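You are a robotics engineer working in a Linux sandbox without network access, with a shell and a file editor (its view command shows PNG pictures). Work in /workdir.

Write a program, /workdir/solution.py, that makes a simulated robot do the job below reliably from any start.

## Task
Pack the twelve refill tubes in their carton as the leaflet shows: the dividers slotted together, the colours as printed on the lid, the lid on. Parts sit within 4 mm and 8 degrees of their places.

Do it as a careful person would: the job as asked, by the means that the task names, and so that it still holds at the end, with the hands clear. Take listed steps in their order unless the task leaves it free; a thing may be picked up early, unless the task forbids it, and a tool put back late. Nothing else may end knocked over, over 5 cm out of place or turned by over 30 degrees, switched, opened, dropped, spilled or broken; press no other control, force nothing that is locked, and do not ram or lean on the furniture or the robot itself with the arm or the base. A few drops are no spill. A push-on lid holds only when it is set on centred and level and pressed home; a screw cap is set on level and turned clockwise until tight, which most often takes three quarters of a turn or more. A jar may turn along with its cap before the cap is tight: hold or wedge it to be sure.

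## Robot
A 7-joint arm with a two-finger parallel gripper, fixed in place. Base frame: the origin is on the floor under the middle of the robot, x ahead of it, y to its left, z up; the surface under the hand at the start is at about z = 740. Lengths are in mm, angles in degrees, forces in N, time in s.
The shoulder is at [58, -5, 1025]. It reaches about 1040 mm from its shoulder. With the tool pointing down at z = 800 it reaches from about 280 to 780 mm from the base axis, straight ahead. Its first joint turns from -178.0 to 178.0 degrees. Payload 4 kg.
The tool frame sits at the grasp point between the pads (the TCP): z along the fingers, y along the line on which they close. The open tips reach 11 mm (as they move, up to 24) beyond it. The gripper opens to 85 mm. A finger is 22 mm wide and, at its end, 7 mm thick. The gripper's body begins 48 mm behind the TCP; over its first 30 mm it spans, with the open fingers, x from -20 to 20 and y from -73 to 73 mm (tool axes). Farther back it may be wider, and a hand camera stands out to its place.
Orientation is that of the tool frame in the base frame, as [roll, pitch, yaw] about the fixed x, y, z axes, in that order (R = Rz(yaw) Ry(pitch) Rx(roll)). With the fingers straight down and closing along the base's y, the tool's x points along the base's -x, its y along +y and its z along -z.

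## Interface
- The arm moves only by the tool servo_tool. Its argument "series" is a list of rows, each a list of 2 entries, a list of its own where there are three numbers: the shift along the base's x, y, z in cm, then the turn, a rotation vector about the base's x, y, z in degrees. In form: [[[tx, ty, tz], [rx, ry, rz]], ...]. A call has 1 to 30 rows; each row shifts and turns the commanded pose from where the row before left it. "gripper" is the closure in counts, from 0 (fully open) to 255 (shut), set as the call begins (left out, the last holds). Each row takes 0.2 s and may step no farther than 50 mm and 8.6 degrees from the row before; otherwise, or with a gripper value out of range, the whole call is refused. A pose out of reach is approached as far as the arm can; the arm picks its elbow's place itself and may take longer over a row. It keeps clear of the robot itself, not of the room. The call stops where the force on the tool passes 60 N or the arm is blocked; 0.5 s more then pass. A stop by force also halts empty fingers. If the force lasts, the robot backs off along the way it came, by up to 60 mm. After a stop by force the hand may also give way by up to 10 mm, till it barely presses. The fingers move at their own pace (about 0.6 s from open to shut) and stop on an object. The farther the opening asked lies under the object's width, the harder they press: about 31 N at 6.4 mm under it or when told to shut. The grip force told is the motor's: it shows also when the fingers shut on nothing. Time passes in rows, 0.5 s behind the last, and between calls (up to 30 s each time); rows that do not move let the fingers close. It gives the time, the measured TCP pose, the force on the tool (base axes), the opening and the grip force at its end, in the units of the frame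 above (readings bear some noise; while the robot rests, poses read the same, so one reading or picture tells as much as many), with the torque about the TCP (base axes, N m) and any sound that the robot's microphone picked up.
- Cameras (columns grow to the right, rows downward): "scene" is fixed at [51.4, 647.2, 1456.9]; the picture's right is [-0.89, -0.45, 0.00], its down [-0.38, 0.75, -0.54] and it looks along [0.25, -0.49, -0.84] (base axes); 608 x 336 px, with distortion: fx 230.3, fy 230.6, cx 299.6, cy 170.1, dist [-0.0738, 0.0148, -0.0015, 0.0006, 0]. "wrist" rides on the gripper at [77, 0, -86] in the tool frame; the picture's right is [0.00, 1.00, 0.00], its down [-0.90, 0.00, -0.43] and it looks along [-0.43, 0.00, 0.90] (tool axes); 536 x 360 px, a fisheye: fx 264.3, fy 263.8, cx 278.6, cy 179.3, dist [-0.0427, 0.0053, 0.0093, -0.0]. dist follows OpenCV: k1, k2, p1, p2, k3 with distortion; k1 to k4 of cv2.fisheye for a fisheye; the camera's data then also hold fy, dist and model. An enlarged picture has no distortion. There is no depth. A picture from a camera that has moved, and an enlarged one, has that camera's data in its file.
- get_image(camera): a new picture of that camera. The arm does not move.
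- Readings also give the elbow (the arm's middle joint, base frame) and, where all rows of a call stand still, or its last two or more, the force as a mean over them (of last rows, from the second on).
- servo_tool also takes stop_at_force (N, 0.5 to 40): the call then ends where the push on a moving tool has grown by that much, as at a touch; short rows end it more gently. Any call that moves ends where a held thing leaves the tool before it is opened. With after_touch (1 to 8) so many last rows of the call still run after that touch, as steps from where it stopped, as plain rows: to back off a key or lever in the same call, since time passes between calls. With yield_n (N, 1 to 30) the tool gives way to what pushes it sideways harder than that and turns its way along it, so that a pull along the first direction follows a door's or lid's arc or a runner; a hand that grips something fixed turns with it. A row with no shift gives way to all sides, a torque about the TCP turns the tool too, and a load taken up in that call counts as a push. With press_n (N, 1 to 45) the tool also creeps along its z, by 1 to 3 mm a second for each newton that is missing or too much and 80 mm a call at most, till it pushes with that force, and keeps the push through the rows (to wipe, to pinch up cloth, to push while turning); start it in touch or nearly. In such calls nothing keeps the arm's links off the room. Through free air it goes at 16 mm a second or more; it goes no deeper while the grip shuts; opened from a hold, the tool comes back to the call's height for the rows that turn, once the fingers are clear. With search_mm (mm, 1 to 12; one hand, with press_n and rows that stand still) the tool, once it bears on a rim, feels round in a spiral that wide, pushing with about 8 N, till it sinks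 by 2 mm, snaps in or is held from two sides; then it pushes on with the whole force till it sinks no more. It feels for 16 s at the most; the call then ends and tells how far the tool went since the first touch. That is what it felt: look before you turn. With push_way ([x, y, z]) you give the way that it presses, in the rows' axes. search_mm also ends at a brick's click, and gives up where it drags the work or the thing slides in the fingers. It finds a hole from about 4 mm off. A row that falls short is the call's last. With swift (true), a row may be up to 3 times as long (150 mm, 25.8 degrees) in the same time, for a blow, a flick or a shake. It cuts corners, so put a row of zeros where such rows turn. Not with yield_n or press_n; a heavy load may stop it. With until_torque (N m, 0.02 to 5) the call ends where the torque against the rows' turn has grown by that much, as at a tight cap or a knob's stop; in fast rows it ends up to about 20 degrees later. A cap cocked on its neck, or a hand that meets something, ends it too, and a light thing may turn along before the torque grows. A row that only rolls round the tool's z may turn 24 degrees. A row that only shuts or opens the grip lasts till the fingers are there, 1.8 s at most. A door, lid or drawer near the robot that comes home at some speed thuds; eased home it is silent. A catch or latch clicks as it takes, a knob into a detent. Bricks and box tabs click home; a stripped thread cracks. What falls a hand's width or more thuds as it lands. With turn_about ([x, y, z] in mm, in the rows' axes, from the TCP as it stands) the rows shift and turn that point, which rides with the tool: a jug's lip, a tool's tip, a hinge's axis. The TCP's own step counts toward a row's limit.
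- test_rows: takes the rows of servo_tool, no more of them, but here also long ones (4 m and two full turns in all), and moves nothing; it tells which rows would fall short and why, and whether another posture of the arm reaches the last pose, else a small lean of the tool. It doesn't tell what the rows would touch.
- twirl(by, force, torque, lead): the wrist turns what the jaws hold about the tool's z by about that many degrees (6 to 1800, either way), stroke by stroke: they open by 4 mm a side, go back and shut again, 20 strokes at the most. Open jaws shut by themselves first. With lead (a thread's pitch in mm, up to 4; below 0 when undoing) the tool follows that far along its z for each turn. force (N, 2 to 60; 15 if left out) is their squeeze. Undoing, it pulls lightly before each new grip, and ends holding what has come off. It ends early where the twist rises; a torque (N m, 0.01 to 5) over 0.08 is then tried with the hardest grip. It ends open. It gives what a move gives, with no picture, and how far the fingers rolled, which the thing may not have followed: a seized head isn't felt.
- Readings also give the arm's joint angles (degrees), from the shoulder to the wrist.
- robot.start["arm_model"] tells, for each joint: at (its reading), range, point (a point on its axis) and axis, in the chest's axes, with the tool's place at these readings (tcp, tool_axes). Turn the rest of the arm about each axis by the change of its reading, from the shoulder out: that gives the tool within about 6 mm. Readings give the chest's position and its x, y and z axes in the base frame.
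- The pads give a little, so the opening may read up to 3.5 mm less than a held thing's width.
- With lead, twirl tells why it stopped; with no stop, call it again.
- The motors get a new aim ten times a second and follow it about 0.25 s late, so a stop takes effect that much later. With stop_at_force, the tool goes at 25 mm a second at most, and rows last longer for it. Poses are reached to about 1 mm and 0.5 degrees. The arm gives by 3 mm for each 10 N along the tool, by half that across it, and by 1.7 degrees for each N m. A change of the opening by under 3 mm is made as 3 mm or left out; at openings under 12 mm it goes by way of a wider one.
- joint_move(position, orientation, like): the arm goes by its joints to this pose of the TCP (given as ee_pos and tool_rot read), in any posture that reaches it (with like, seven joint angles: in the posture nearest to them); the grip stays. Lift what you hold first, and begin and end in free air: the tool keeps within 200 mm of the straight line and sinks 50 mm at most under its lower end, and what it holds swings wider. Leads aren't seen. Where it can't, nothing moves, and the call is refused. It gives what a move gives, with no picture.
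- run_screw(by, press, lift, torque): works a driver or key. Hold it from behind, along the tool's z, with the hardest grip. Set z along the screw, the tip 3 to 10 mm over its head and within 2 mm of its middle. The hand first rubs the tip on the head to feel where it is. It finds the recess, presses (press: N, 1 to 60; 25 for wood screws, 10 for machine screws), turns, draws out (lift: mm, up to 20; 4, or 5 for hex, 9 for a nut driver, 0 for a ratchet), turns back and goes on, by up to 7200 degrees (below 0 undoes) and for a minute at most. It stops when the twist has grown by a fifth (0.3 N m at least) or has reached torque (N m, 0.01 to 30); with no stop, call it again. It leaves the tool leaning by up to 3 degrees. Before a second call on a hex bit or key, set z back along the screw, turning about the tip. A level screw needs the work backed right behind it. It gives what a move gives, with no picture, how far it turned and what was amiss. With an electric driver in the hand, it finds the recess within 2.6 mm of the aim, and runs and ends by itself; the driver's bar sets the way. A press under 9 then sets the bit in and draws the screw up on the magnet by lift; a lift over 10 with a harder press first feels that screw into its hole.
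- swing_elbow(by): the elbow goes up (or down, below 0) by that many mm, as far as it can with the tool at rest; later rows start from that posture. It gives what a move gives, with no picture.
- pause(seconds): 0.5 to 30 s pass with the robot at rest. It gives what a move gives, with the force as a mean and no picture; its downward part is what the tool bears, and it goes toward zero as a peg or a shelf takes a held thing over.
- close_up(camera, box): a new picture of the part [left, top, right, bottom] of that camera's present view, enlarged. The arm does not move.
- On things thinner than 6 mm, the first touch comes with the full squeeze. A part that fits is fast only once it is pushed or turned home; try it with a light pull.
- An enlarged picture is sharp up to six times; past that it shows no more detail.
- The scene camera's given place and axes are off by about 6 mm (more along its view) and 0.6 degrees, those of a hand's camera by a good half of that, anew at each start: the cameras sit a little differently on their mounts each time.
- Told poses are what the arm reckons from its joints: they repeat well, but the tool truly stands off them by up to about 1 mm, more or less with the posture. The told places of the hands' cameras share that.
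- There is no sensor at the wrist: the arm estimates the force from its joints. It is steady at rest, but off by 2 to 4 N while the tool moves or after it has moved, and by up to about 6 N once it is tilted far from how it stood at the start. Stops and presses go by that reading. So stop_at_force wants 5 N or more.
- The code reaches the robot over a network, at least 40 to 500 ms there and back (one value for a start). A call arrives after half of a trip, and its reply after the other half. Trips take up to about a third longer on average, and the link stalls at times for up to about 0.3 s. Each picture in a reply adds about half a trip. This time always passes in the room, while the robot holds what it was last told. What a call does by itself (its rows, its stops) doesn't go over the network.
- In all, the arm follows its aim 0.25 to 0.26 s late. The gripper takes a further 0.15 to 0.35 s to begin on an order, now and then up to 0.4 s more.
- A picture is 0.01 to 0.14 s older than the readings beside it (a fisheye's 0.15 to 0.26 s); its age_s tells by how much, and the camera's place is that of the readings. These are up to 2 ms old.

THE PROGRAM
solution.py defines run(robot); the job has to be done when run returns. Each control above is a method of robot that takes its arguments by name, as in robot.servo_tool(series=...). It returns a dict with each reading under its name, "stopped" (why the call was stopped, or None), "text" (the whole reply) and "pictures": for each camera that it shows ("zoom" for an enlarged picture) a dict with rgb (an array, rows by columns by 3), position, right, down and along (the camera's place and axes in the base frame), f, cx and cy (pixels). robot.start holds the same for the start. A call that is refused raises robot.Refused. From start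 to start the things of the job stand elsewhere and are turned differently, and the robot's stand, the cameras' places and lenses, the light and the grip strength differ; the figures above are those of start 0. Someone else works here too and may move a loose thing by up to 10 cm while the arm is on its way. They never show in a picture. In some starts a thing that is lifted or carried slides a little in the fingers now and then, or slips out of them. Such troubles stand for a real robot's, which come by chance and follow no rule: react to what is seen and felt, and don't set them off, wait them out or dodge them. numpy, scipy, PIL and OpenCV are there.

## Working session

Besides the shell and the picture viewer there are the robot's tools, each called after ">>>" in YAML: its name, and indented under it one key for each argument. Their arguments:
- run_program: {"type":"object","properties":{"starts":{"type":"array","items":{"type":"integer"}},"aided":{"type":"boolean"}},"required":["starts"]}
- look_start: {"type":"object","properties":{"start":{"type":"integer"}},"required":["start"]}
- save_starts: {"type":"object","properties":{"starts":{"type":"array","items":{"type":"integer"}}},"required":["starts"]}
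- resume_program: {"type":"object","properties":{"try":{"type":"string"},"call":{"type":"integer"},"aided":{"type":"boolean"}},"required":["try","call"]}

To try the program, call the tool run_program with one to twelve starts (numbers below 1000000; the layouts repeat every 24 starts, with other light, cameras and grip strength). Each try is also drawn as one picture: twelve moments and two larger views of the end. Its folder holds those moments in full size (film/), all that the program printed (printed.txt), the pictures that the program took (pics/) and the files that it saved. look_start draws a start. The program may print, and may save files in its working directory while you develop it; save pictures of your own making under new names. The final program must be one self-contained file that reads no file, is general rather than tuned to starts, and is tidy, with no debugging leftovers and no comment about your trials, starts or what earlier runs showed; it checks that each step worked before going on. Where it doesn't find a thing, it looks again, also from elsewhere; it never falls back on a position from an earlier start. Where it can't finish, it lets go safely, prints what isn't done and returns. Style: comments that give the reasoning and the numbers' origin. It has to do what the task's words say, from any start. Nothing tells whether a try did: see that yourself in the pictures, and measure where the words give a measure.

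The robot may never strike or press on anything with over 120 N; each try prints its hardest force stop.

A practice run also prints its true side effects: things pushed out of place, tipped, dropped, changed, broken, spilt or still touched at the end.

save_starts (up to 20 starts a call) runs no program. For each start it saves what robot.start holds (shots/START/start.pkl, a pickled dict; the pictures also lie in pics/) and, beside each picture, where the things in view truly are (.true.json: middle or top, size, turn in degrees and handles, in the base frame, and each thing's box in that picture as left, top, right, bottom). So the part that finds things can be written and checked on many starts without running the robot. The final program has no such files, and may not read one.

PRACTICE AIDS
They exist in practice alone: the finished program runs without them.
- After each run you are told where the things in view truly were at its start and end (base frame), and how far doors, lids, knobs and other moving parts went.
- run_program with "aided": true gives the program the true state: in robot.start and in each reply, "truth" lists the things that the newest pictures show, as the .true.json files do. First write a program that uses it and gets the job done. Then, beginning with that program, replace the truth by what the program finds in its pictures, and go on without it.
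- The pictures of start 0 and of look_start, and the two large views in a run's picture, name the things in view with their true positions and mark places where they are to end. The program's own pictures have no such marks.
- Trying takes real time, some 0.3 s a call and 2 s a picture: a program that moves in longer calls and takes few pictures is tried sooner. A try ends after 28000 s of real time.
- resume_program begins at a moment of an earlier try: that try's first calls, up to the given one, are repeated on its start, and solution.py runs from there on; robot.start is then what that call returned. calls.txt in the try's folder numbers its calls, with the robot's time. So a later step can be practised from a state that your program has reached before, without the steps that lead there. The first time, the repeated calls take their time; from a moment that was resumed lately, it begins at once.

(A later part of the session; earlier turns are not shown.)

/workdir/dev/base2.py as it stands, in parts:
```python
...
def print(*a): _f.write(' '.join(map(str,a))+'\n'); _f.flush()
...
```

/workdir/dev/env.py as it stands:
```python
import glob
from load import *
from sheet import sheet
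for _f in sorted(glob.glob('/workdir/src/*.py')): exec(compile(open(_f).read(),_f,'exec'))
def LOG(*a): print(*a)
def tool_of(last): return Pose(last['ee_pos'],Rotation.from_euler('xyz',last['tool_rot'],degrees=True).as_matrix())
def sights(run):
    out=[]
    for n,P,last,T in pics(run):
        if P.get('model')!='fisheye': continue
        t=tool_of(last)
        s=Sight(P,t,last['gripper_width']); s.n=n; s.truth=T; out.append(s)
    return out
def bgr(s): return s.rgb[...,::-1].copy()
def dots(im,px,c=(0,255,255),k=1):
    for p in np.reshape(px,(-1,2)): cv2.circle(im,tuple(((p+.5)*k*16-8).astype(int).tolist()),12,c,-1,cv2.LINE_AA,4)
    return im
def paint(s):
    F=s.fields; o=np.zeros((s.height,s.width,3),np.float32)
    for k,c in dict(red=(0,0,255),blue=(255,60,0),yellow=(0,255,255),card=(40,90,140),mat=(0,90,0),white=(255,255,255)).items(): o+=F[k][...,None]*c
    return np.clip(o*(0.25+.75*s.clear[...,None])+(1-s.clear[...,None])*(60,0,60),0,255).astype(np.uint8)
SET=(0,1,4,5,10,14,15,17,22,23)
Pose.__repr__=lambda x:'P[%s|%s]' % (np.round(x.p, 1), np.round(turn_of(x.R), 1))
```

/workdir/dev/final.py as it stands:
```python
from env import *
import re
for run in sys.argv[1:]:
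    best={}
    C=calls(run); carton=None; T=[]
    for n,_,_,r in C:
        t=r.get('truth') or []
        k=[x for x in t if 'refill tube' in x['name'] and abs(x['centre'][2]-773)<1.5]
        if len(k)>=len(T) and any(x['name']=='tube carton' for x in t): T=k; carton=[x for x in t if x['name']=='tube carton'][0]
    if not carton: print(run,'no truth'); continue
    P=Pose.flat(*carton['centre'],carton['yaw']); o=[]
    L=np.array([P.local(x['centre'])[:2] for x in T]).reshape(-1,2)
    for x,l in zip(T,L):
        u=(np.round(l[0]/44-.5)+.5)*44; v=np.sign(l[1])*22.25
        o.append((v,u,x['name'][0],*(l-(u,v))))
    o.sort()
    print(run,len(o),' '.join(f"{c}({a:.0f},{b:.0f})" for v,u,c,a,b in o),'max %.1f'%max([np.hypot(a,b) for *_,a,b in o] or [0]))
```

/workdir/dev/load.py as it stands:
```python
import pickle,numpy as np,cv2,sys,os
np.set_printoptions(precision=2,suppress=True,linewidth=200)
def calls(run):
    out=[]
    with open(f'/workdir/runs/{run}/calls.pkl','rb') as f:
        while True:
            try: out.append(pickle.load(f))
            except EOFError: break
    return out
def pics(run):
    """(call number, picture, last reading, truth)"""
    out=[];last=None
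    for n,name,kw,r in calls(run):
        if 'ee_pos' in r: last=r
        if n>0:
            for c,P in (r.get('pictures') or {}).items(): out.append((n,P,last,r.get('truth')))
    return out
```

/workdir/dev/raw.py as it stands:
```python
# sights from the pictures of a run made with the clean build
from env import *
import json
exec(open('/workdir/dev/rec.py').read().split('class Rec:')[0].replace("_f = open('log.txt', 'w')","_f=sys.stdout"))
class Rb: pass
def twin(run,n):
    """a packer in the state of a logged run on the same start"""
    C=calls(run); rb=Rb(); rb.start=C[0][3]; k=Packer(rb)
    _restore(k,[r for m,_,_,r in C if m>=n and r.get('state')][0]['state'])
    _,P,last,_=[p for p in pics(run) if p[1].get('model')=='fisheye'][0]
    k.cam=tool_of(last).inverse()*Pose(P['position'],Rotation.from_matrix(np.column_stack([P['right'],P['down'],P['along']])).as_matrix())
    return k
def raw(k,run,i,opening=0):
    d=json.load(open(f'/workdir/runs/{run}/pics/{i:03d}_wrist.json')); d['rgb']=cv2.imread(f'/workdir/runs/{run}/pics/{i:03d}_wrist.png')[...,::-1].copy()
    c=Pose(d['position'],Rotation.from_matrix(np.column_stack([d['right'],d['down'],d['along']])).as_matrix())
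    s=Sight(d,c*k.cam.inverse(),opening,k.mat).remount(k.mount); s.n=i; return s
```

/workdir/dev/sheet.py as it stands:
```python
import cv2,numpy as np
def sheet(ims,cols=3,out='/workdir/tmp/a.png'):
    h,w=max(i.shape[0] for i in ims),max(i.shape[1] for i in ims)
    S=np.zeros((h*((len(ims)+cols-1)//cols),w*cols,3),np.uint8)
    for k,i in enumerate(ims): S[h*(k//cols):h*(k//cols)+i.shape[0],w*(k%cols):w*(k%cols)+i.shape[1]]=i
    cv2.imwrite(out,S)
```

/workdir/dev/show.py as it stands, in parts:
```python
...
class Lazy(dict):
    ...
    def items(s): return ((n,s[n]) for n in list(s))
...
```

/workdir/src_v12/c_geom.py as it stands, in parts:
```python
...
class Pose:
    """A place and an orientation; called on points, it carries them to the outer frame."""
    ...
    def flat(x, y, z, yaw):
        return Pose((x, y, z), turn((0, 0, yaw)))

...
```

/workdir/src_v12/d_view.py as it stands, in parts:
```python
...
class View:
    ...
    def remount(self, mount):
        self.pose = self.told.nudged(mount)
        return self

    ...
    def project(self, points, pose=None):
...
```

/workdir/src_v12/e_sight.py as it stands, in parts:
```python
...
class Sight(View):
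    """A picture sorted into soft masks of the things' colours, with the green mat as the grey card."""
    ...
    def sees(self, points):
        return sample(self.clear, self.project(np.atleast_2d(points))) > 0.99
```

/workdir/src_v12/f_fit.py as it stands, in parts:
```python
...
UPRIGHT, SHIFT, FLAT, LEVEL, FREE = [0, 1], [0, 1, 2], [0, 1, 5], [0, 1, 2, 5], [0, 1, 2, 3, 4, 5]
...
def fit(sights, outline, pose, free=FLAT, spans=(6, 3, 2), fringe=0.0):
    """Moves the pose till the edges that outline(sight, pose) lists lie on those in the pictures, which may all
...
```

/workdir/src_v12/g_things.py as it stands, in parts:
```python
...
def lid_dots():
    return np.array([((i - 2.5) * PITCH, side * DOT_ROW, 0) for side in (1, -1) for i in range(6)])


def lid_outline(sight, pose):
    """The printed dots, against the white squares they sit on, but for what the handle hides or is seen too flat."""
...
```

```bash
cd /workdir; cp dev/final_4.py solution.py; cd dev; python3 final.py 084_start312 084_start314 084_start317 084_start319 084_start322 084_start325 084_start330; cd ..; echo; grep -v "^  #" runs/084_start335/log.txt | cut -c1-200 | head -30; echo; grep -v "^  #" runs/084_start312/log.txt | sed -n '/slipped/,$p' | cut -c1-200 | awk '!/^plan/ || c++<6' | head -40
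```

```text
084_start312 9 y(-1,-0) y(-0,0) r(2,-0) b(1,-1) b(2,1) r(1,2) y(1,0) b(0,1) r(1,0) max 2.0
084_start314 9 r(0,-0) b(0,-2) y(-1,-1) b(-0,-1) r(-1,-0) y(0,0) y(0,-0) b(1,-0) r(-0,0) max 1.8
084_start317 9 b(1,-1) y(0,-0) y(1,-1) r(1,-0) b(-1,-0) b(-0,-1) r(0,-0) y(1,-1) r(1,0) max 1.6
084_start319 9 r(-1,-2) b(-1,0) y(1,1) r(-1,-1) b(-1,-1) y(-1,1) y(-1,-1) b(-0,0) r(-1,-1) max 1.7
084_start322 9 r(1,-1) b(1,1) y(-1,0) b(-1,-0) r(-1,0) y(1,-1) y(-0,1) b(0,1) r(-0,1) max 1.8
084_start325 9 r(-0,1) b(-0,1) y(1,0) y(-1,1) b(-0,-2) r(0,-0) y(0,-0) b(2,-2) r(0,-1) max 2.8
084_start330 9 b(-0,-1) y(-1,-0) r(-0,-0) b(1,2) r(0,0) y(0,-0) y(-1,1) b(2,-1) r(1,1) max 1.8

search carton P[[ 459.5 -511.1  740. ]|[  0.    0.  177.5]] 0.60
  fit carton [-1.88 -0.74 -1.84] [ 0.    0.   -0.59] [43 43 24 24] [43 43 24 24] True
search leaflet P[[ 414.9 -671.7  740. ]|[  0.    0.  178.2]] 0.56
mount [ 1.06  1.05 -3.03  0.04 -0.09  0.37] P[[ 460.3 -511.5  740.9]|[  0.    0.  176.5]] (array([314, 293, 154, 178]), array([374, 398, 201, 200]))
search lid P[[ 763.4 -621.7  767.9]|[ 0.  0. 88.]] 0.44
  fit lid [-1.11 -3.28  0.  ] [0.  0.  2.3] [ 4  6  7  5 11  4  5  2  0  0  0  5] [12 15 17 12 19 14 12  8  0  0  0 12] False
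search short divider P[[ 698.4 -334.2  790.9]|[ 0.  0. 82.]] 0.54
  fit short divider [-1.68 -2.98  0.  ] [ 0.    0.   -1.14] [33 42 10 15] [33 42 10 15] True
  fit short divider [-0.54 -2.78  0.  ] [ 0.    0.   -1.17] [39 42  5 10] [39 42 10 15] True
  fit short divider [ 0.01 -2.61  0.  ] [ 0.    0.   -1.12] [28 28  5 10] [28 28 10 10] True
  fit short divider [ 1.01 -2.81  0.  ] [ 0.    0.   -1.07] [42 42 10 13] [42 42 15 15] True
  fit short divider [-0.31 -2.66  0.  ] [ 0.    0.   -0.96] [28 28 10  0] [28 28 10 10] True
  fit short divider [0. 0. 0.] [ 0.    0.   -0.01] [28 28 10  0] [28 28 10 10] True
  fit short divider [7.59 0.22 0.  ] [0.   0.   0.04] [28 27  5  5] [28 28 10 10] True
  fit short divider [-5.72  0.    0.  ] [ 0.    0.   -0.05] [28 27 10  0] [28 28 10 10] True
  fit short divider [3.78 0.17 0.  ] [0.   0.   0.12] [24 25  0  0] [28 28 10 10] False
  fit short divider [-0.01  0.07  0.  ] [ 0.   0.  -0.1] [27 23  0  0] [28 28 10 10] False
search long divider P[[ 750.9 -446.7  790.9]|[ 0.   0.  -3.5]] 0.27
  fit red tube [-1.81  0.65  0.  ] [0. 0. 0.] [38 44 30] [38 51 32] True
  fit red tube [-1.08 -1.29  0.  ] [0. 0. 0.] [39 38 32] [39 39 32] True
  fit red tube [2.07 6.14 0.  ] [0. 0. 0.] [16 51 31] [21 51 31] True
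  fit blue tube [-0.52  0.15  0.  ] [0. 0. 0.] [21 45 21] [23 45 28] True
  fit blue tube [0.02 0.52 0.  ] [0. 0. 0.] [76 32 28] [76 32 28] True
  fit blue tube [0.01 0.26 0.  ] [0. 0. 0.] [22 26 20] [26 44 25] True
  fit blue tube [-2.46  2.21  0.  ] [0. 0. 0.] [30 40 35] [38 40 35] True
  fit yellow tube [-0.01 -0.45  0.  ] [0. 0. 0.] [39 48 32] [39 51 38] True
  fit yellow tube [-0.19 -0.75  0.  ] [0. 0. 0.] [46 44 35] [46 48 35] True
  fit yellow tube [5.83 3.97 0.  ] [0. 0. 0.] [25 54 33] [26 54 33] True
unknown ['long divider', 'red tube', 'yellow tube', 'lid']
search lid P[[ 345.9 -650.6  767.9]|[  0.   0. 176.]] 0.14

PRINT Again: the red tube slipped out of the fingers
search carton P[[470.2 500.6 739.9]|[  0.    0.  132.5]] 0.68
  fit carton [ 0.42 -0.33  0.  ] [0.   0.   0.17] [43 26 24 24] [43 26 24 24] True
  fit carton [1.28 0.32 0.  ] [0.   0.   0.44] [43 26 24 24] [43 26 24 24] True
  fit red tube [-0.4  -1.61  0.  ] [0. 0. 0.] [44 29 13] [44 37 14] True
  fit red tube [1.39 0.25 0.  ] [0. 0. 0.] [26 43 28] [26 44 28] True
  fit red tube [-1.61 -4.26  0.  ] [0. 0. 0.] [18 11  7] [58 50 42] False
  fit red tube [0. 0. 0.] [0. 0. 0.] [0] [46] False
  fit red tube [0. 0. 0.] [0. 0. 0.] [0] [45] False
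  fit red tube [0. 0. 0.] [0. 0. 0.] [0] [42] False
  fit red tube [0. 0. 0.] [0. 0. 0.] [0] [55] False
  fit red tube [0. 0. 0.] [0. 0. 0.] [0] [42] False
  fit red tube [0. 0. 0.] [0. 0. 0.] [0] [19] False
  fit red tube [0. 0. 0.] [0. 0. 0.] [0] [34] False
  fit red tube [0. 0. 0.] [0. 0. 0.] [0] [19] False
hunt red tube P[[640.6 437.1 762.9]|[-13.   76.5  65.7]] 0.38
search rack P[[200.8 642.9 789.9]|[  0.    0.  133.5]] 0.80
hunt red tube P[[639.7 438.1 762.5]|[-40.6  66.9  48.5]] 0.43
  fit red tube [-0.71 -0.4   2.05] [ 3.69 -7.04  0.39] [ 0 32  9] [ 0 53 12] True
  fit red tube [-1.84 -0.91  1.85] [ 5.37 -7.76  0.16] [ 0 31  9] [ 0 54 12] True
  fit red tube [-1.83 -0.52  1.82] [ 4.72 -7.98  0.68] [ 0 32  8] [ 0 53 12] True
  fit red tube [1.42 2.08 1.4 ] [-9.84 -5.2   0.13] [ 0 32  9] [ 0 54 12] True
  fit red tube [-0.05  1.77  1.73] [-0.22 -9.61  0.08] [ 0 32  9] [ 0 54 12] True
  fit red tube [-0.43 -0.39  1.94] [ 1.61 -8.68  0.2 ] [ 0 30  8] [ 0 54 12] True
  fit red tube [3.6  2.89 3.05] [-6.67 12.76 -0.75] [ 0 27  7] [ 0 56 11] True
  fit red tube [0.4  2.29 1.82] [ -0.3  -10.25   0.22] [ 0 32  9] [ 0 52 12] True
fallen P[[640.9 439.5 763.7]|[-33.9  62.1  48.3]] [ 0 32  9] [ 0 53 12] 0.66
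plan red tube P[[594.8 362.  769.9]|[0. 0. 0.]] 8.7 [  0. -10.   0.] [-1.39 -3.83 25.11]
TAKE red tube P[[594.8 362.  769.9]|[0. 0. 0.]] True
  fit red tube [0.7  2.01 0.  ] [0. 0. 0.] [21 15 14] [21 15 14] True
  fit red tube [ 0.38 -1.52  0.95] [ 6.02 -0.   -2.4 ] [6 8 7] [19 17 14] False
  fit red tube [0. 0. 0.] [0. 0. 0.] [21 15 14] [21 15 14] True
  fit red tube [-0.16  0.16  0.  ] [0. 0. 0.] [21 15 14] [21 15 14] True
HELD 220 red tube P[[440.  565.2 871.4]|[ -0.1   0.2 -37.1]]
  fit red tube [ 0.15 -0.1  -0.65] [0. 0. 0.] [11 15  6] [11 15  7] True
  fit red tube [-0.04 -0.84  8.15] [0. 0. 0.] [ 0 15  5] [11 15  8] True
  fit red tube [-0.78 -2.54 12.57] [0. 0. 0.] [ 0 14  1] [12 15  8] False
  fit red tube [-3.71 -7.05  5.15] [0. 0. 0.] [ 0 11  2] [13 15  9] False
  fit carton [-0.27  0.25  0.  ] [ 0.    0.   -0.12] [40 13 24 12] [43 13 24 12] True
left red tube 23.0 22.8
```

```bash
cd /workdir; awk '/^class Lid/,0' src/i_parts.py; grep -n "def search_lid" -A32 src/g_things.py
```

```text
class Lid(Part):
    name = "lid"
    play = (4, 4, 2.5)
    drop, leeway = 0.0, 14.0    # on the rim it would stop 24 short
    look_from = 25.0
    likely = 0.15               # nothing else has its print, and leaning away it shows little of that
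    outline = staticmethod(lid_outline)
    body = np.array([[(-LID[0], -LID[1], -LID[2]), (LID[0], LID[1], 0)]])
    shape = np.vstack([sheet_of(*LID[:2], 0, 8), rectangle(*LID[:2], -14), sheet_of(*BAR[:2], BAR[2], 4)])
    places = [Pose(UP * (CARTON[2] + 2.5))]
    colours = home = None
    pressed = False

    @staticmethod
    def plausible(agree, visible):
        """Shifted by one dot it would match as well, but for the dots at one end."""
        shown = np.flatnonzero(visible >= 8)
        return agree.sum() >= max(30, 0.6 * visible.sum()) and (agree[shown] < 0.25 * visible[shown]).sum() < 2

    def free(self, pose):
        return FLAT if pose.tilt < 0.01 else FREE

    def search(self, sights, plan):
        """Flat on the table, unless it has fallen: then it may lie on something."""
        if not self.lost:
            guess, score = search_lid(sights, plan, self.bench.table + LID[2], np.arange(0, 180, 4))
            LOG('search lid', guess, score)
            pose = self.confirm(sights, guess) if score > 0.4 else None
            self.colours = self.colours or pose and read_lid(sights, pose)
            self.note(self.colours and pose)
            self.home = self.pose if self.known else self.home

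    def is_ready(self):
        return True

    def steady(self):
        return self.pose.tilt < 0.01

    def sits(self, place):
        return self.pressed and super().sits(place)

    def approach(self, pose, grip):
        return pose.R[:, 2]

    def tops(self):
        """Beside the handle, on the robot's side."""
        spots = self.pose([(0, -42, 0), (0, 42, 0), (-90, 0, 0), (90, 0, 0)])
        return [(0.0, min(spots, key=lambda spot: self.bench.reach.polar(spot)[0]))]

    def pushes(self):
        """Downhill, off what it leans on."""
        return [(axis, 45) for axis in (ALONG, -ALONG, ACROSS, -ACROSS) if self.pose.R[2] @ axis < -0.15]

    def in_hand(self, sight, believed):
        """It may have slid, and its bar may have turned square with pads that leaned."""
        closing = believed.R.T @ sight.tool.R[:, 1]
        bar = Pose(UP * (BAR[2] - 5))
        square = believed * bar.nudged([0, 0, 0, np.degrees(np.arctan(closing[2] / closing[1])), 0, 0]) * bar.inverse()
        guesses = [pose.shifted(-UP * slide) for pose in (believed, square) for slide in SLIDES[:3]]
        pose, agree, visible = self.best_match([sight], guesses, FREE)
        return pose if self.plausible(agree, visible) else None

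    def candidates(self, sight, random, count=30):
        """Three spots, each taken for one of the four dots of its colour, fix a pose."""
        spots, dots, camera = printed_dots(sight), lid_dots(), sight.pose
        for _ in range(count if len(spots) >= 3 else 0):
            colours, rays = zip(*(spots[k] for k in random.permutation(len(spots))[:3]))
            marks = np.array([ray[:2] / ray[2] for ray in rays])
            for points in product(*(dots[np.array(self.colours) == colour] for colour in colours)):
                _, turns, shifts = cv2.solveP3P(np.array(points), marks, np.eye(3), None, cv2.SOLVEPNP_AP3P)
                for vector, shift in zip(turns, shifts):
                    pose = camera * Pose(shift.ravel(), turn(np.degrees(vector.ravel())))
                    if pose.R[2, 2] > 0.2 and 0 < pose.p[2] - self.bench.table < 150:
                        yield pose(self.body[0].mean(0)), pose.R

    def probes(self, eyes):
        """The white squares tell its dots from the packed tubes' caps."""
        return [("dot", np.vstack([dot + ring(8, 3) for dot in lid_dots()]), 0.55),
                ("white", np.vstack([dot + ring(21, 8)[1::4] for dot in lid_dots()]), 0.45)]

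    def turns(self, pose):
        """Either way round only if the print reads the same both ways."""
        return (0, 180) if self.colours == self.colours[::-1] else (0,)

    def grips(self, pose):
        """Across the handle's bar, with the tips 2 mm over the lid."""
        yaws = {0, 180} - set(self.turns(pose)[1:])
        for x, yaw, lean, across in product((0, -20, 20), yaws, range(-40, 41, 10), range(-35, 36, 7)):
            grip = pinch((x, 0, 0), (2 * BAR[1], 34.0, 30.0), lean, across).down_to(2.0)
            # Leaning across, the pads are to be centred on the bar, not their tips.
            off = grip.p[1] + grip.R[1, 2] * (BAR[2] - 5 - grip.p[2]) / grip.R[2, 2]
            centred = grip.at(Pose.flat(0, 0, 0, yaw) * grip.shifted((0, -off, 0)))
            yield 0.2 * abs(lean) + 0.6 * abs(across) + 0.2 * abs(x), centred

    def rests(self):
        return [self.home], []
134:def search_lid(sights, plan, z, yaws):
135-    dotted, white = plan.colour(sights, z, "dot"), plan.colour(sights, z, "white")
136-    dots = np.vstack([dot + ring(7, 6) for dot in lid_dots()])
137-    corners = np.vstack([dot + ring(22, 8)[1::2] for dot in lid_dots()])
138-    return plan.best(lambda yaw: plan.mean_under(dotted, dots, yaw)
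139-                     * ramp(plan.mean_under(white, corners, yaw), 0, 0.6), yaws, z)
140-
141-
142-def printed_dots(sight):
143-    """The twelve largest coloured spots with white round them, as (colour, direction in the camera's frame)."""
144-    spots = []
145-    for colour in COLOURS:
146-        mask = (sight.fields[colour] * sight.clear > 0.5).astype(np.uint8)
147-        for border in cv2.findContours(mask, cv2.RETR_EXTERNAL, cv2.CHAIN_APPROX_NONE)[0]:
148-            middle = border.mean((0, 1))
149-            if len(border) > 15 and sample(sight.fields["white"], middle + 1.3 * (border[:, 0] - middle)).mean() > 0.3:
150-                spots.append((len(border), colour, sight.rays(middle) @ sight.pose.R))
151-    return [spot[1:] for spot in sorted(spots, key=lambda spot: -spot[0])[:12]]
152-
153-
154-def read_lid(sights, lid):
155-    """The colour of each dot, in the order of lid_dots; None unless there are four of each."""
156-    colours = []
157-    for dot in lid_dots():
158-        spots = lid(dot + ring(7, 8))
159-        colours.append(max(COLOURS, key=lambda name: sum(
160-            (sample(s.fields[name], s.project(spots)) * s.sees(spots)).sum() for s in sights)))
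161-    return colours if all(colours.count(name) == 4 for name in COLOURS) else None
162-
163-
164-def tube_outline(colour, sight, pose):
165-    """The coloured silhouette: the outer arcs of the cap's top and the label's foot, and the two sides."""
166-    eye, out, top = pose.local(sight.pose.p), ring(1, 36), TUBE_HEIGHT / 2
```

View /workdir/runs/084_start335/film.png

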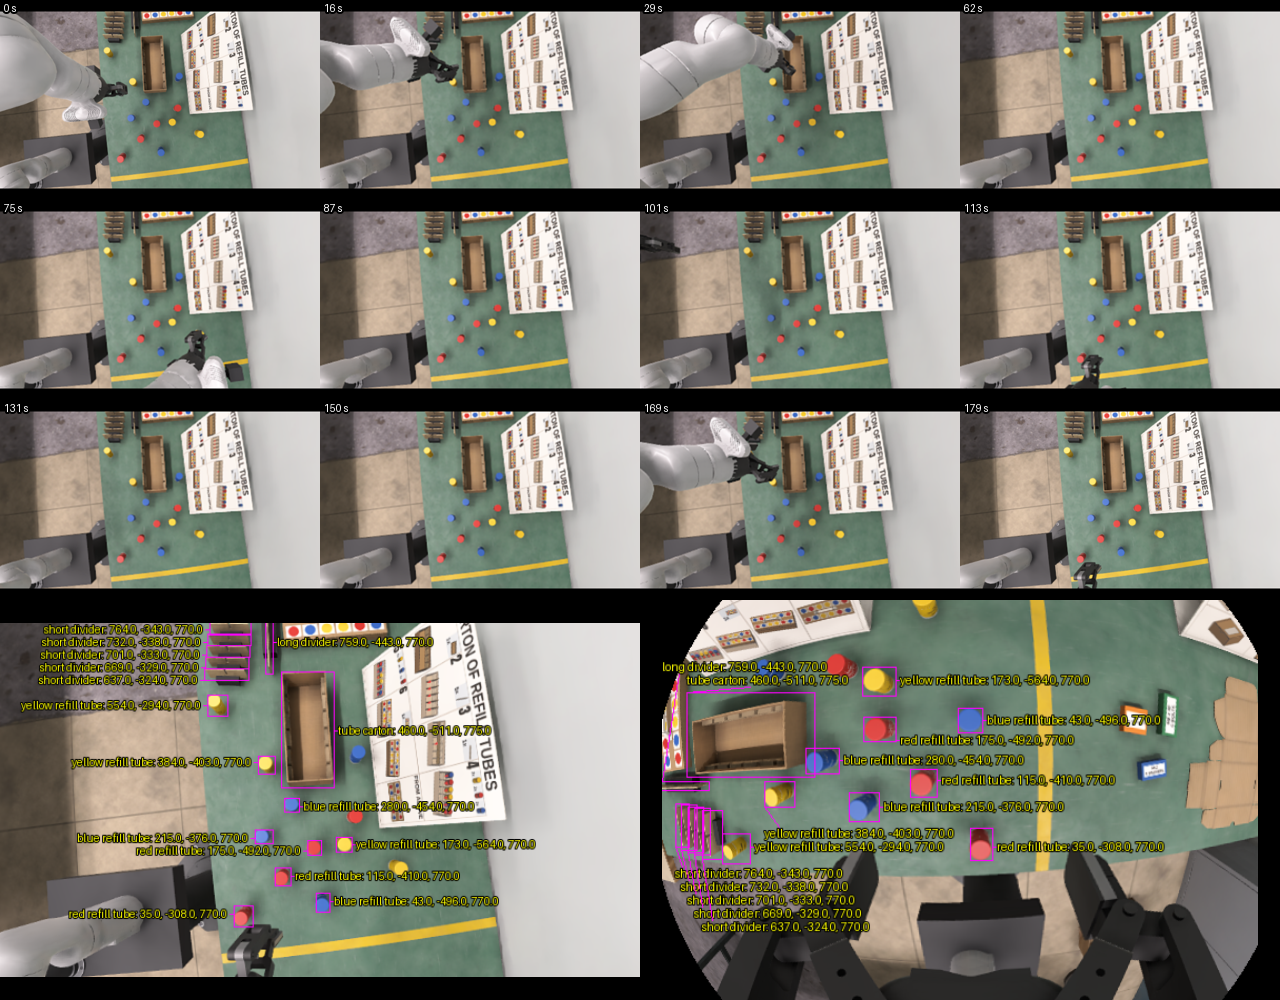

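View /workdir/runs/084_start312/film.png

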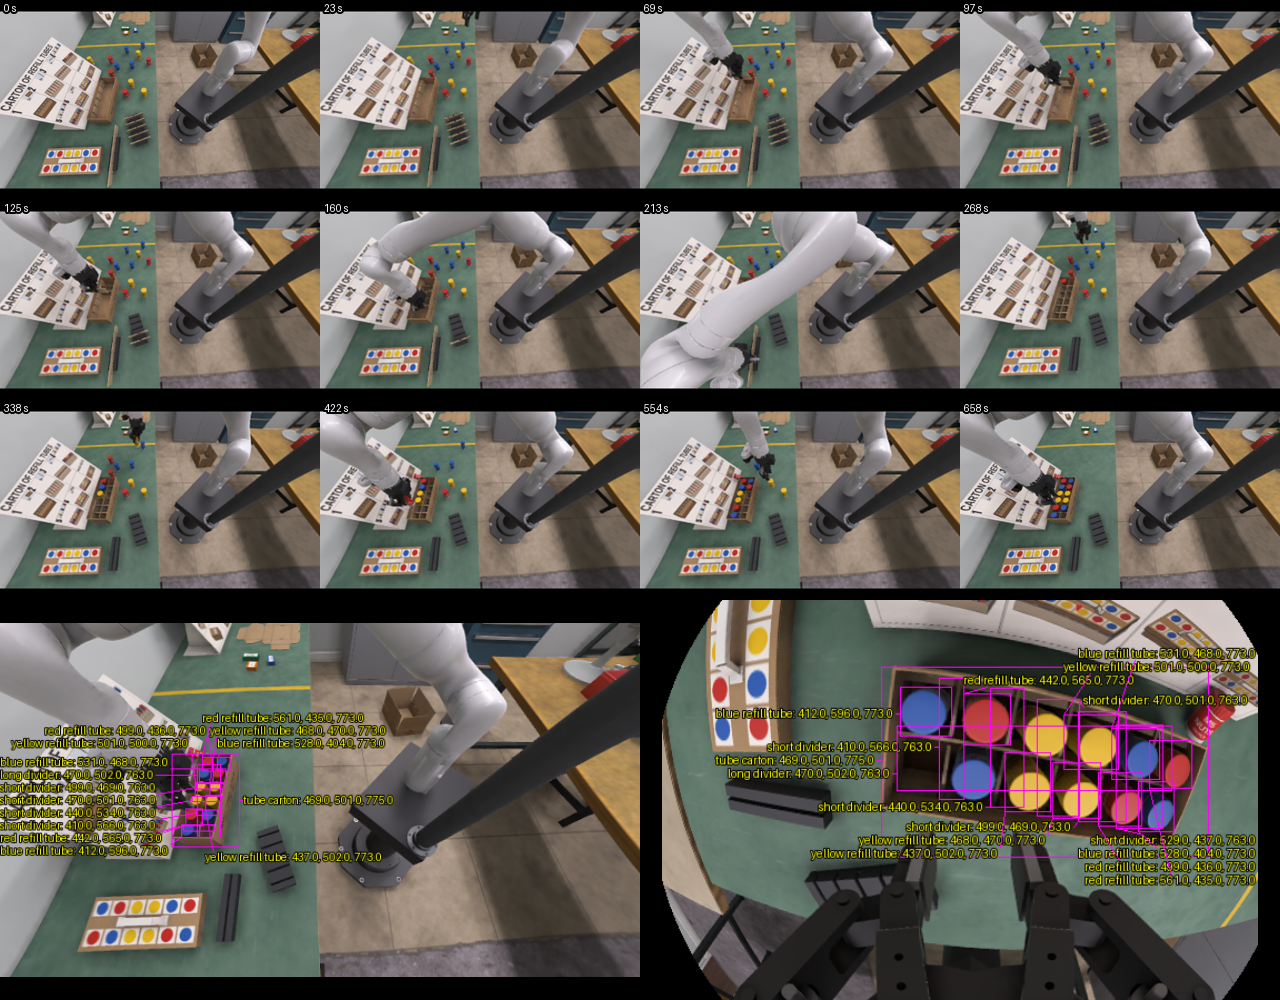

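```bash
cd /workdir; grep -v "^  #.*servo" runs/084_start335/log.txt | sed -n '/^unknown/,$p' | cut -c1-170 | head -70; grep -n "def lid_outline" -A12 src/g_things.py; cat src/e_sight.py; sed -n '/^class Thing/,/^class Leaflet/p' src/i_parts.py
```

```text
unknown ['long divider', 'red tube', 'yellow tube', 'lid']
  #22 get_image wrist
search lid P[[ 345.9 -650.6  767.9]|[  0.   0. 176.]] 0.14
  #24 get_image wrist
search lid P[[ 764.1 -620.1  767.9]|[ 0.  0. 88.]] 0.60
  fit lid [-3.41 -1.14  0.  ] [0.   0.   1.19] [0 8 7 7 7 7 0 5 0 0 7 7] [ 0  9 12 12 12 12  0  8  0  0 12 12] True
  #26 get_image wrist
search lid P[[-129.4 -900.   767.9]|[ 0.  0. 36.]] 0.11
  #28 get_image wrist
search lid P[[ 509.1 -198.6  767.9]|[  0.   0. 136.]] 0.01
  #30 get_image wrist
search lid P[[ -92.6 -926.6  767.9]|[ 0.  0. 92.]] 0.09
  #32 get_image wrist
search lid P[[ 765.6 -620.5  767.9]|[ 0.  0. 88.]] 0.52
  fit lid [-2.12  3.1   0.  ] [ 0.    0.   -0.21] [ 9 11  6  7  8  8 10  9  4  5 11  9] [24 24 24 24 24 24 24 21  9 10 24 24] False
  #34 get_image wrist
search lid P[[ 148.4 -677.7  767.9]|[ 0.  0. 88.]] 0.01
  #36 get_image wrist
search lid P[[ 657.4 -232.1  767.9]|[ 0.  0. 44.]] 0.00
  #38 get_image wrist
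search lid P[[ 765.2 -621.1  767.9]|[ 0.  0. 88.]] 0.70
  fit lid [-0.87  2.73  0.  ] [ 0.  0. -0.] [5 6 4 4 6 7 6 5 4 4 7 6] [12 12 12 12 12 12 12  9  9 10 12 12] False
  #40 get_image wrist
search lid P[[ 575.4 -183.6  767.9]|[ 0.  0. 60.]] 0.01
  #42 get_image wrist
search lid P[[ 768.4 -578.   767.9]|[ 0.  0. 88.]] 0.38
  #44 get_image wrist
search lid P[[ 767.9 -620.2  767.9]|[ 0.  0. 88.]] 0.79
  fit lid [-2.03  3.45  0.  ] [0.   0.   0.37] [13 14 10 11 13 13 14  9  6  5 13 13] [24 24 24 24 24 24 24 15 10 12 24 24] False
  #46 get_image wrist
search lid P[[ 390.6 -729.2  767.9]|[  0.   0. 112.]] 0.08
  #48 get_image wrist
search lid P[[ 348.4 -654.8  767.9]|[  0.   0. 172.]] 0.07
  #50 get_image wrist
search lid P[[ 348.4 -653.1  767.9]|[  0.   0. 176.]] 0.13
  #52 get_image wrist
search lid P[[ 766.6 -577.6  767.9]|[ 0.  0. 88.]] 0.56
  fit lid [-3.87  0.04  0.  ] [0.   0.   0.93] [6 6 6 6 5 0 6 0 0 0 5 0] [ 9 12 12 12 12 12  9 11  0  0 12 12] False
  #54 get_image wrist
search lid P[[-129.4 -900.   767.9]|[ 0.  0. 36.]] 0.10
  #56 get_image wrist
search lid P[[ 509.1 -196.1  767.9]|[  0.   0. 136.]] 0.00
  #58 get_image wrist
search lid P[[ 402.4 -824.1  767.9]|[  0.   0. 168.]] 0.06
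  #60 get_image wrist
search lid P[[ 765.6 -618.   767.9]|[ 0.  0. 88.]] 0.78
  fit lid [-0.99  3.28  0.  ] [0.   0.   0.02] [10 10  7  7 11 11 11 10  4  4 12 14] [24 24 24 24 24 32 24 21  9 10 24 31] False
  #62 get_image wrist
search lid P[[ 185.9 -770.2  767.9]|[  0.   0. 124.]] 0.00
  #64 get_image wrist
search lid P[[ 657.4 -232.1  767.9]|[ 0.  0. 44.]] 0.01
  #66 get_image wrist
search lid P[[ 765.2 -618.6  767.9]|[ 0.  0. 88.]] 0.96
  fit lid [-1.88  2.34  0.  ] [0.   0.   0.25] [7 7 4 4 9 9 7 7 5 5 8 8] [12 12 12 12 12 12 12  9  9 10 12 12] False
  #68 get_image wrist
search lid P[[ 565.4 -178.6  767.9]|[ 0.  0. 68.]] 0.01
  #70 get_image wrist
search lid P[[ 765.9 -575.5  767.9]|[ 0.  0. 88.]] 0.10
  #72 get_image wrist
search lid P[[ 765.4 -620.2  767.9]|[ 0.  0. 88.]] 0.52
  fit lid [-3.58  1.74  0.  ] [0.   0.   0.22] [11 10  8  7 11 12 10  8  3  1 12 12] [24 24 24 24 24 24 24 15 10 12 24 24] False
  #74 get_image wrist
search lid P[[ -96.9 -919.2  767.9]|[ 0.  0. 88.]] 0.19
  #76 get_image wrist
search lid P[[ -94.1 -877.3  767.9]|[ 0.  0. 92.]] 0.17
PRINT Stopped (Impasse): the lid was not found
PRINT Not packed: short divider, short divider, short divider, short divider, short divider, long divider, red tube, red tube, red tube, red tube, blue tube, blue tube, b
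real 209.6 cpu 33.7
122:def lid_outline(sight, pose):
123-    """The printed dots, against the white squares they sit on, but for what the handle hides or is seen too flat."""
124-    eye, out, edges = pose.local(sight.pose.p), ring(1, 12), []
125-    for dot in lid_dots():
126-        rays = unit(eye - dot - DOT_RADIUS * out)
127-        climb = rays / np.maximum(rays[:, 2:], 0.01)
128-        passed = dot + DOT_RADIUS * out + climb * np.linspace(0, BAR[2], 8)[:, None, None]
129-        shown = out[(rays[:, 2] > 0.35) & ~(np.abs(passed[..., :2]) < BAR[:2] + 3).all(-1).any(0)]
130-        edges.append(Edges("dot", dot + DOT_RADIUS * shown, np.cross(UP, shown), shown))
131-    return edges
132-
133-
134-def search_lid(sights, plan, z, yaws):


def ramp(x, low, high):
    return np.clip((x - low) / (high - low), 0, 1).astype(np.float32)


def sample(field, pixels):
    pixels = np.asarray(pixels, np.float32)
    if not pixels.size:
        return np.zeros(pixels.shape[:-1])
    flat = pixels.reshape(-1, pixels.shape[-2], 2)
    return cv2.remap(field, flat, None, cv2.INTER_LINEAR).reshape(pixels.shape[:-1])


class Sight(View):
    """A picture sorted into soft masks of the things' colours, with the green mat as the grey card."""

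    def __init__(self, picture, tool=None, opening=None, mat=None):
        super().__init__(picture, tool, opening)
        hue, saturation, value = np.moveaxis(cv2.cvtColor(self.rgb, cv2.COLOR_RGB2HSV), -1, 0)
        green = (hue > 38) & (hue < 100) & (saturation > 28) & (saturation < 160) & (value > 55)
        self.mat = np.median(self.rgb[green], 0) if green.sum() > 2000 else MAT if mat is None else mat
        r, g, b = np.moveaxis((self.rgb * (MAT / self.mat)).astype(np.float32), -1, 0)
        total = r + g + b + 12
        warm, sunny = (r - g) / total, (g - b) / total
        self.fields = {
            "light": r,
            "red": ramp(warm - 1.2 * np.maximum(sunny - 0.03, 0), 0.06, 0.22),
            "blue": ramp(-sunny, 0.04, 0.16),
            "yellow": ramp(sunny - np.maximum(warm - 0.08, 0), 0.12, 0.22),
            "card": ramp(warm, 0.0, 0.04) * ramp(warm, 0.22, 0.17) * ramp(sunny, 0.02, 0.05) * ramp(sunny, 0.19, 0.15),
            "mat": ramp(warm, -0.02, -0.05) * ramp(sunny, -0.03, 0.0) * ramp(sunny, 0.15, 0.1),
            "white": ramp(np.minimum(np.minimum(r, g), b), 140, 170) * ramp(np.abs(warm) + np.abs(sunny), 0.08, 0.05)}
        # A blurred colour reaches far into a dark ground; weighted by its brightness, it ends at the true edge.
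        self.fields.update({"lit " + name: self.fields[name] * np.maximum(r, b) / 100 for name in COLOURS + ("card",)})
        self.fields["hue"] = cv2.blur(g - b, (3, 3)) / np.maximum(cv2.blur(r - b, (3, 3)), 1)
        self.fields["dark"] = ramp(r, 75, 55)
        self.fields["grey"] = ramp(r, 105, 90) * ramp(np.abs(warm) + np.abs(sunny), 0.08, 0.05)
        self.fields["dot"] = np.maximum.reduce([self.fields[name] for name in COLOURS])
        plain = (1 - self.fields["mat"] - self.fields["dot"]).clip(0)
        self.fields["base"] = plain * ramp(np.minimum(np.minimum(r, g), b), 90, 130)
        self.clear = np.ones((self.height, self.width), np.float32)
        if tool is not None:
            # The fisheye's picture is a disc, black from 1.07 focal lengths out.
            rows, columns = np.indices(self.clear.shape)
            self.clear[np.hypot(columns - self.centre[0], rows - self.centre[1]) > 1.07 * self.focal[0]] = 0
            for low, high in hand_boxes(opening)[:9]:
                self.hide(tool(box_corners(low - 1.5, high + 1.5)))

    def hide(self, points):
        """Leaves out the part of the picture that a convex thing covers; its edges bend in a fisheye."""
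        share = np.linspace(0, 1, 7)[:, None, None, None]
        pixels = self.project(points[:, None] * share + points * (1 - share)).reshape(-1, 2)
        cv2.fillConvexPoly(self.clear, cv2.convexHull(pixels.round().astype(np.int32)), 0)

    def without(self, solids):
        """A copy in which these convex things are left out."""
        sight = copy(self)
        sight.clear = self.clear.copy()
        for corners in solids:
            sight.hide(corners)
        return sight

    def sees(self, points):
        return sample(self.clear, self.project(np.atleast_2d(points))) > 0.99
class Thing:
    """`pose` is where it was last seen and `known` whether it is taken to be there still. In its own
    frame, `shape` is points on it and `body` a box round it."""
    pose = None
    known = packed = lost = False
    fringe = 0.0

    def __init__(self, bench):
        self.bench = bench

    def free(self, pose):
        return FLAT

    def match(self, sights, guess, free=None):
        """Fits it in the three nearest sights; gives what `fit` gives."""
        sights = sorted((s for s in sights if s.sees(guess(self.shape[::5])).mean() > 0.1),
                        key=lambda s: np.linalg.norm(s.pose.p - guess.p))[:3] or sights[:1]
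        # The first search spans 5 mm to each side, which is less than the way to any like edge.
        span = np.clip(5 * sights[0].focal[0] / np.linalg.norm(sights[0].pose.p - guess.p), 4, 10)
        pose, agree, visible = fit(sights, self.outline, guess, free or self.free(guess), (span, 4, 2), self.fringe)
        LOG('  fit', self.name, guess.local(pose.p), turn_of(guess.R.T @ pose.R), agree, visible, self.plausible(agree, visible))
        return pose, agree, visible

    def best_match(self, sights, guesses, free=None):
        return max((self.match(sights, guess, free) for guess in guesses), key=lambda match: match[1].sum())

    def confirm(self, sights, guess, free=None):
        """The pose fitted from a guess; None if the sights do not bear it out."""
        pose, agree, visible = self.match(sights, guess, free)
        return pose if self.plausible(agree, visible) else None

    def has_left(self, sight):
        """Whether a picture from close by, which may show little of it, speaks against its pose."""
        far = np.linalg.norm(self.pose.p - sight.pose.p)
        before = [tube.corners() for tube in self.bench.loose()
                  if tube.known and np.linalg.norm(tube.pose.p - sight.pose.p) < far]
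        pose, agree, visible = self.match([sight.without(before)], self.pose)
        if self.plausible(agree, visible):
            return np.linalg.norm(pose.p - self.pose.p) > 4
        return visible.sum() >= 15 and agree.sum() < 0.35 * visible.sum()

    def note(self, pose):
        """Takes a new pose, the same way round as before, or None for 'not there'."""
        self.known = pose is not None
        if pose:
            self.pose = spun(pose, 180) if self.pose and pose.R[:, 0] @ self.pose.R[:, 0] < 0 else pose
            self.lost = False

    def now(self):
        return self.bench.carton.pose * self.place if self.packed else self.pose

    def corners(self, pose=None, margin=0.0):
        return (pose or self.now())(box_corners(self.body[0, 0] - margin, self.body[0, 1] + margin))

    def covers(self, point):
        return self.pose is not None and bool((np.abs(self.pose.local(point)) < self.body[0, 1])[:2].all())


class Leaflet(Thing):
```

```bash
cd /workdir; cat dev/env.py | head -60; sed -n '/^def fit/,/^def /p;/^class Edges/,/^def fit/p' src/f_fit.py | head -120
```

```text
import glob
from load import *
from sheet import sheet
for _f in sorted(glob.glob('/workdir/src/*.py')): exec(compile(open(_f).read(),_f,'exec'))
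def LOG(*a): print(*a)
def tool_of(last): return Pose(last['ee_pos'],Rotation.from_euler('xyz',last['tool_rot'],degrees=True).as_matrix())
def sights(run):
    out=[]
    for n,P,last,T in pics(run):
        if P.get('model')!='fisheye': continue
        t=tool_of(last)
        s=Sight(P,t,last['gripper_width']); s.n=n; s.truth=T; out.append(s)
    return out
def bgr(s): return s.rgb[...,::-1].copy()
def dots(im,px,c=(0,255,255),k=1):
    for p in np.reshape(px,(-1,2)): cv2.circle(im,tuple(((p+.5)*k*16-8).astype(int).tolist()),12,c,-1,cv2.LINE_AA,4)
    return im
def paint(s):
    F=s.fields; o=np.zeros((s.height,s.width,3),np.float32)
    for k,c in dict(red=(0,0,255),blue=(255,60,0),yellow=(0,255,255),card=(40,90,140),mat=(0,90,0),white=(255,255,255)).items(): o+=F[k][...,None]*c
    return np.clip(o*(0.25+.75*s.clear[...,None])+(1-s.clear[...,None])*(60,0,60),0,255).astype(np.uint8)
SET=(0,1,4,5,10,14,15,17,22,23)
Pose.__repr__=lambda x:'P[%s|%s]' % (np.round(x.p, 1), np.round(turn_of(x.R), 1))
class Edges:
    """Points on a thing's edges, in its own frame: `along` the edge, `out` across it, and the half
    width of a bright line there (0 for a step that falls outward)."""

    def __init__(self, field, points, along, out, half=0.0):
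        self.field, self.points = field, np.asarray(points, float)
        self.along, self.out = (np.broadcast_to(np.asarray(v, float), self.points.shape) for v in (along, out))
        self.half = half

    def trace(self, sight, pose, span):
        """Looks `span` pixels to both sides of each visible point. Gives the points that show an edge,
        its pixels and normals, and how many points are visible."""
        at = sight.project(pose(self.points))
        seen = sample(sight.clear, at) > 0.99
        if not seen.any():
            return np.zeros((0, 3)), np.zeros((0, 2)), np.zeros((0, 2)), 0
        points, at = self.points[seen], at[seen]
        tangent = unit(sight.project(pose(points + self.along[seen])) - at)
        normal = tangent[:, ::-1] * (1, -1)
        scale = ((sight.project(pose(points + self.out[seen])) - at) * normal).sum(1)
        normal *= np.where(scale < 0, -1, 1)[:, None]
        width = self.half * np.abs(scale)[:, None]
        steps = np.arange(-span, span + 0.01, 0.2)

        def read(name, offset):
            middle = at[:, None] + normal[:, None] * (steps + offset)[..., None]
            return sum(sample(sight.fields[name], middle + k * tangent[:, None]) for k in (-0.7, 0.0, 0.7)) / 3

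        response = read(self.field, width - 0.7) - read(self.field, width + 0.7)
        if self.half:
            # Against white paper the line's outer side is a step up instead.
            response = np.maximum(response, -response * read("white", width + 2))
            rise = read(self.field, 0.7 - width) - read(self.field, -0.7 - width)
            response = (response + rise - 0.5 * np.abs(response - rise)) / 2
        response = ndimage.gaussian_filter1d(response, 1.5, axis=1)
        peak = np.clip(response.argmax(1), 1, len(steps) - 2)
        before, top, after = (response[np.arange(len(peak)), peak + k] for k in (-1, 0, 1))
        ok = (top > (6 if self.field == "light" else 0.15)) & (top >= np.maximum(before, after))
        vertex = 0.1 * (after - before) / np.maximum(2 * top - before - after, 1e-6)
        marks = at + normal * (steps[peak] + vertex)[:, None]
        ok[ok] = sample(sight.clear, marks[ok]) > 0.99
        return points[ok], marks[ok], normal[ok], len(points)


# Which of a pose's three shifts and three turns a fit may change.
UPRIGHT, SHIFT, FLAT, LEVEL, FREE = [0, 1], [0, 1, 2], [0, 1, 5], [0, 1, 2, 5], [0, 1, 2, 3, 4, 5]


def six_of(values, free):
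    six = np.zeros(6)
    six[free] = values
    return six


def misses(sight, pose, traced, camera=None):
    points, marks, normals, _ = traced
    return ((sight.project(pose(points), camera) - marks) * normals).sum(1)


def softened(errors, scale):
    """Residuals whose squares sum to the Cauchy loss, so that a stray mark counts for little."""
    return scale * np.sign(errors) * np.sqrt(np.log1p((errors / scale) ** 2))


def fit(sights, outline, pose, free=FLAT, spans=(6, 3, 2), fringe=0.0):
def fit(sights, outline, pose, free=FLAT, spans=(6, 3, 2), fringe=0.0):
    """Moves the pose till the edges that outline(sight, pose) lists lie on those in the pictures, which may all
    be inset by some `fringe` pixels; how far is fitted too. Gives the pose and, for each kind of edge, how many
    points agree and how many are visible."""
    for span in spans:
        traces = [[(sight, edges.trace(sight, pose, span)) for edges in outline(sight, pose)] for sight in sights]

        def residuals(values):
            moved = pose.moved(six_of(values[1:], free))
            errors = np.concatenate([misses(sight, moved, traced) for row in traces for sight, traced in row])
            # The pull toward the guess keeps it from drifting along edges that do not fix it.
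            return np.concatenate([softened(errors - fringe * values[0], span / 4), values[:1], values[1:] / 4])
        values = least_squares(residuals, np.zeros(1 + len(free))).x
        pose, inset = pose.moved(six_of(values[1:], free)), fringe * values[0]
    agree = np.array([[(np.abs(misses(sight, pose, traced) - inset) < 1).sum() for sight, traced in row]
                      for row in traces])
    visible = np.array([[traced[3] for _, traced in row] for row in traces])
    return pose, agree.sum(0), visible.sum(0)


def likeness(sights, part, carton, places, axes):
```

```bash
cd /workdir/dev; cat > t90.py <<'EOF'
from raw import *
import env,raw as RW
run='084_start335'; k=twin(run,23); b=k.bench
S={s.n:s for s in [Sight(P,tool_of(last),last['gripper_width'],k.mat).remount(k.mount) for n,P,last,T in pics(run) if P.get('model')=='fisheye']} if 0 else {}
for n,P,last,T in pics(run):
    if P.get('model')!='fisheye': continue
    s=Sight(P,tool_of(last),last['gripper_width'],k.mat).remount(k.mount); s.n=n; S[n]=s
    for t in T or []:
        if 'lid' in t['name']: true=t
print(true['centre'],true['yaw'])
g=Pose.flat(764,-621,767.9,88.5); tiles=[]
for n,s in S.items():
    v=s.sees(g(lid_dots())).sum()
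    if v>=10:
        out=[]
        for free,fr in ((FLAT,0),(FLAT,0.7),(LEVEL,0),(LEVEL,0.7)):
            p,a,vis=fit([s],lid_outline,g,free,(5,4,2),fr); out.append(f'{a.sum()}/{vis.sum()}')
        print(n,v,round(np.linalg.norm(s.pose.p-g.p)),out,p)
        if n in (38,66,44):
            px=s.project(g(lid_dots())); x0,y0=(px.min(0)-20).clip(0).astype(int); x1,y1=(px.max(0)+20).astype(int)
            p,a,vis=fit([s],lid_outline,g,FLAT,(5,4,2),0)
            ims=[]
            for im in (bgr(s),paint(s)):
                im=cv2.resize(im,None,fx=4,fy=4,interpolation=cv2.INTER_NEAREST)
                for e in lid_outline(s,p):
                    if len(e.points): dots(im,s.project(p(e.points)),(0,255,0),4)
                ims.append(cv2.resize(im[4*y0:4*y1,4*x0:4*x1],(420,400)))
            tiles.append(np.vstack(ims))
cv2.imwrite('/workdir/tmp/a.png',np.hstack(tiles))
EOF
python3 t90.py
```

```text
mount [ 1.06  1.05 -3.03  0.04 -0.09  0.37] P[[ 460.3 -511.5  740.9]|[  0.    0.  176.5]]Traceback (most recent call last):
  File "/workdir/dev/t90.py", line 10, in <module>
    print(true['centre'],true['yaw'])
          ^^^^
NameError: name 'true' is not defined. Did you mean: 'True'?
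```

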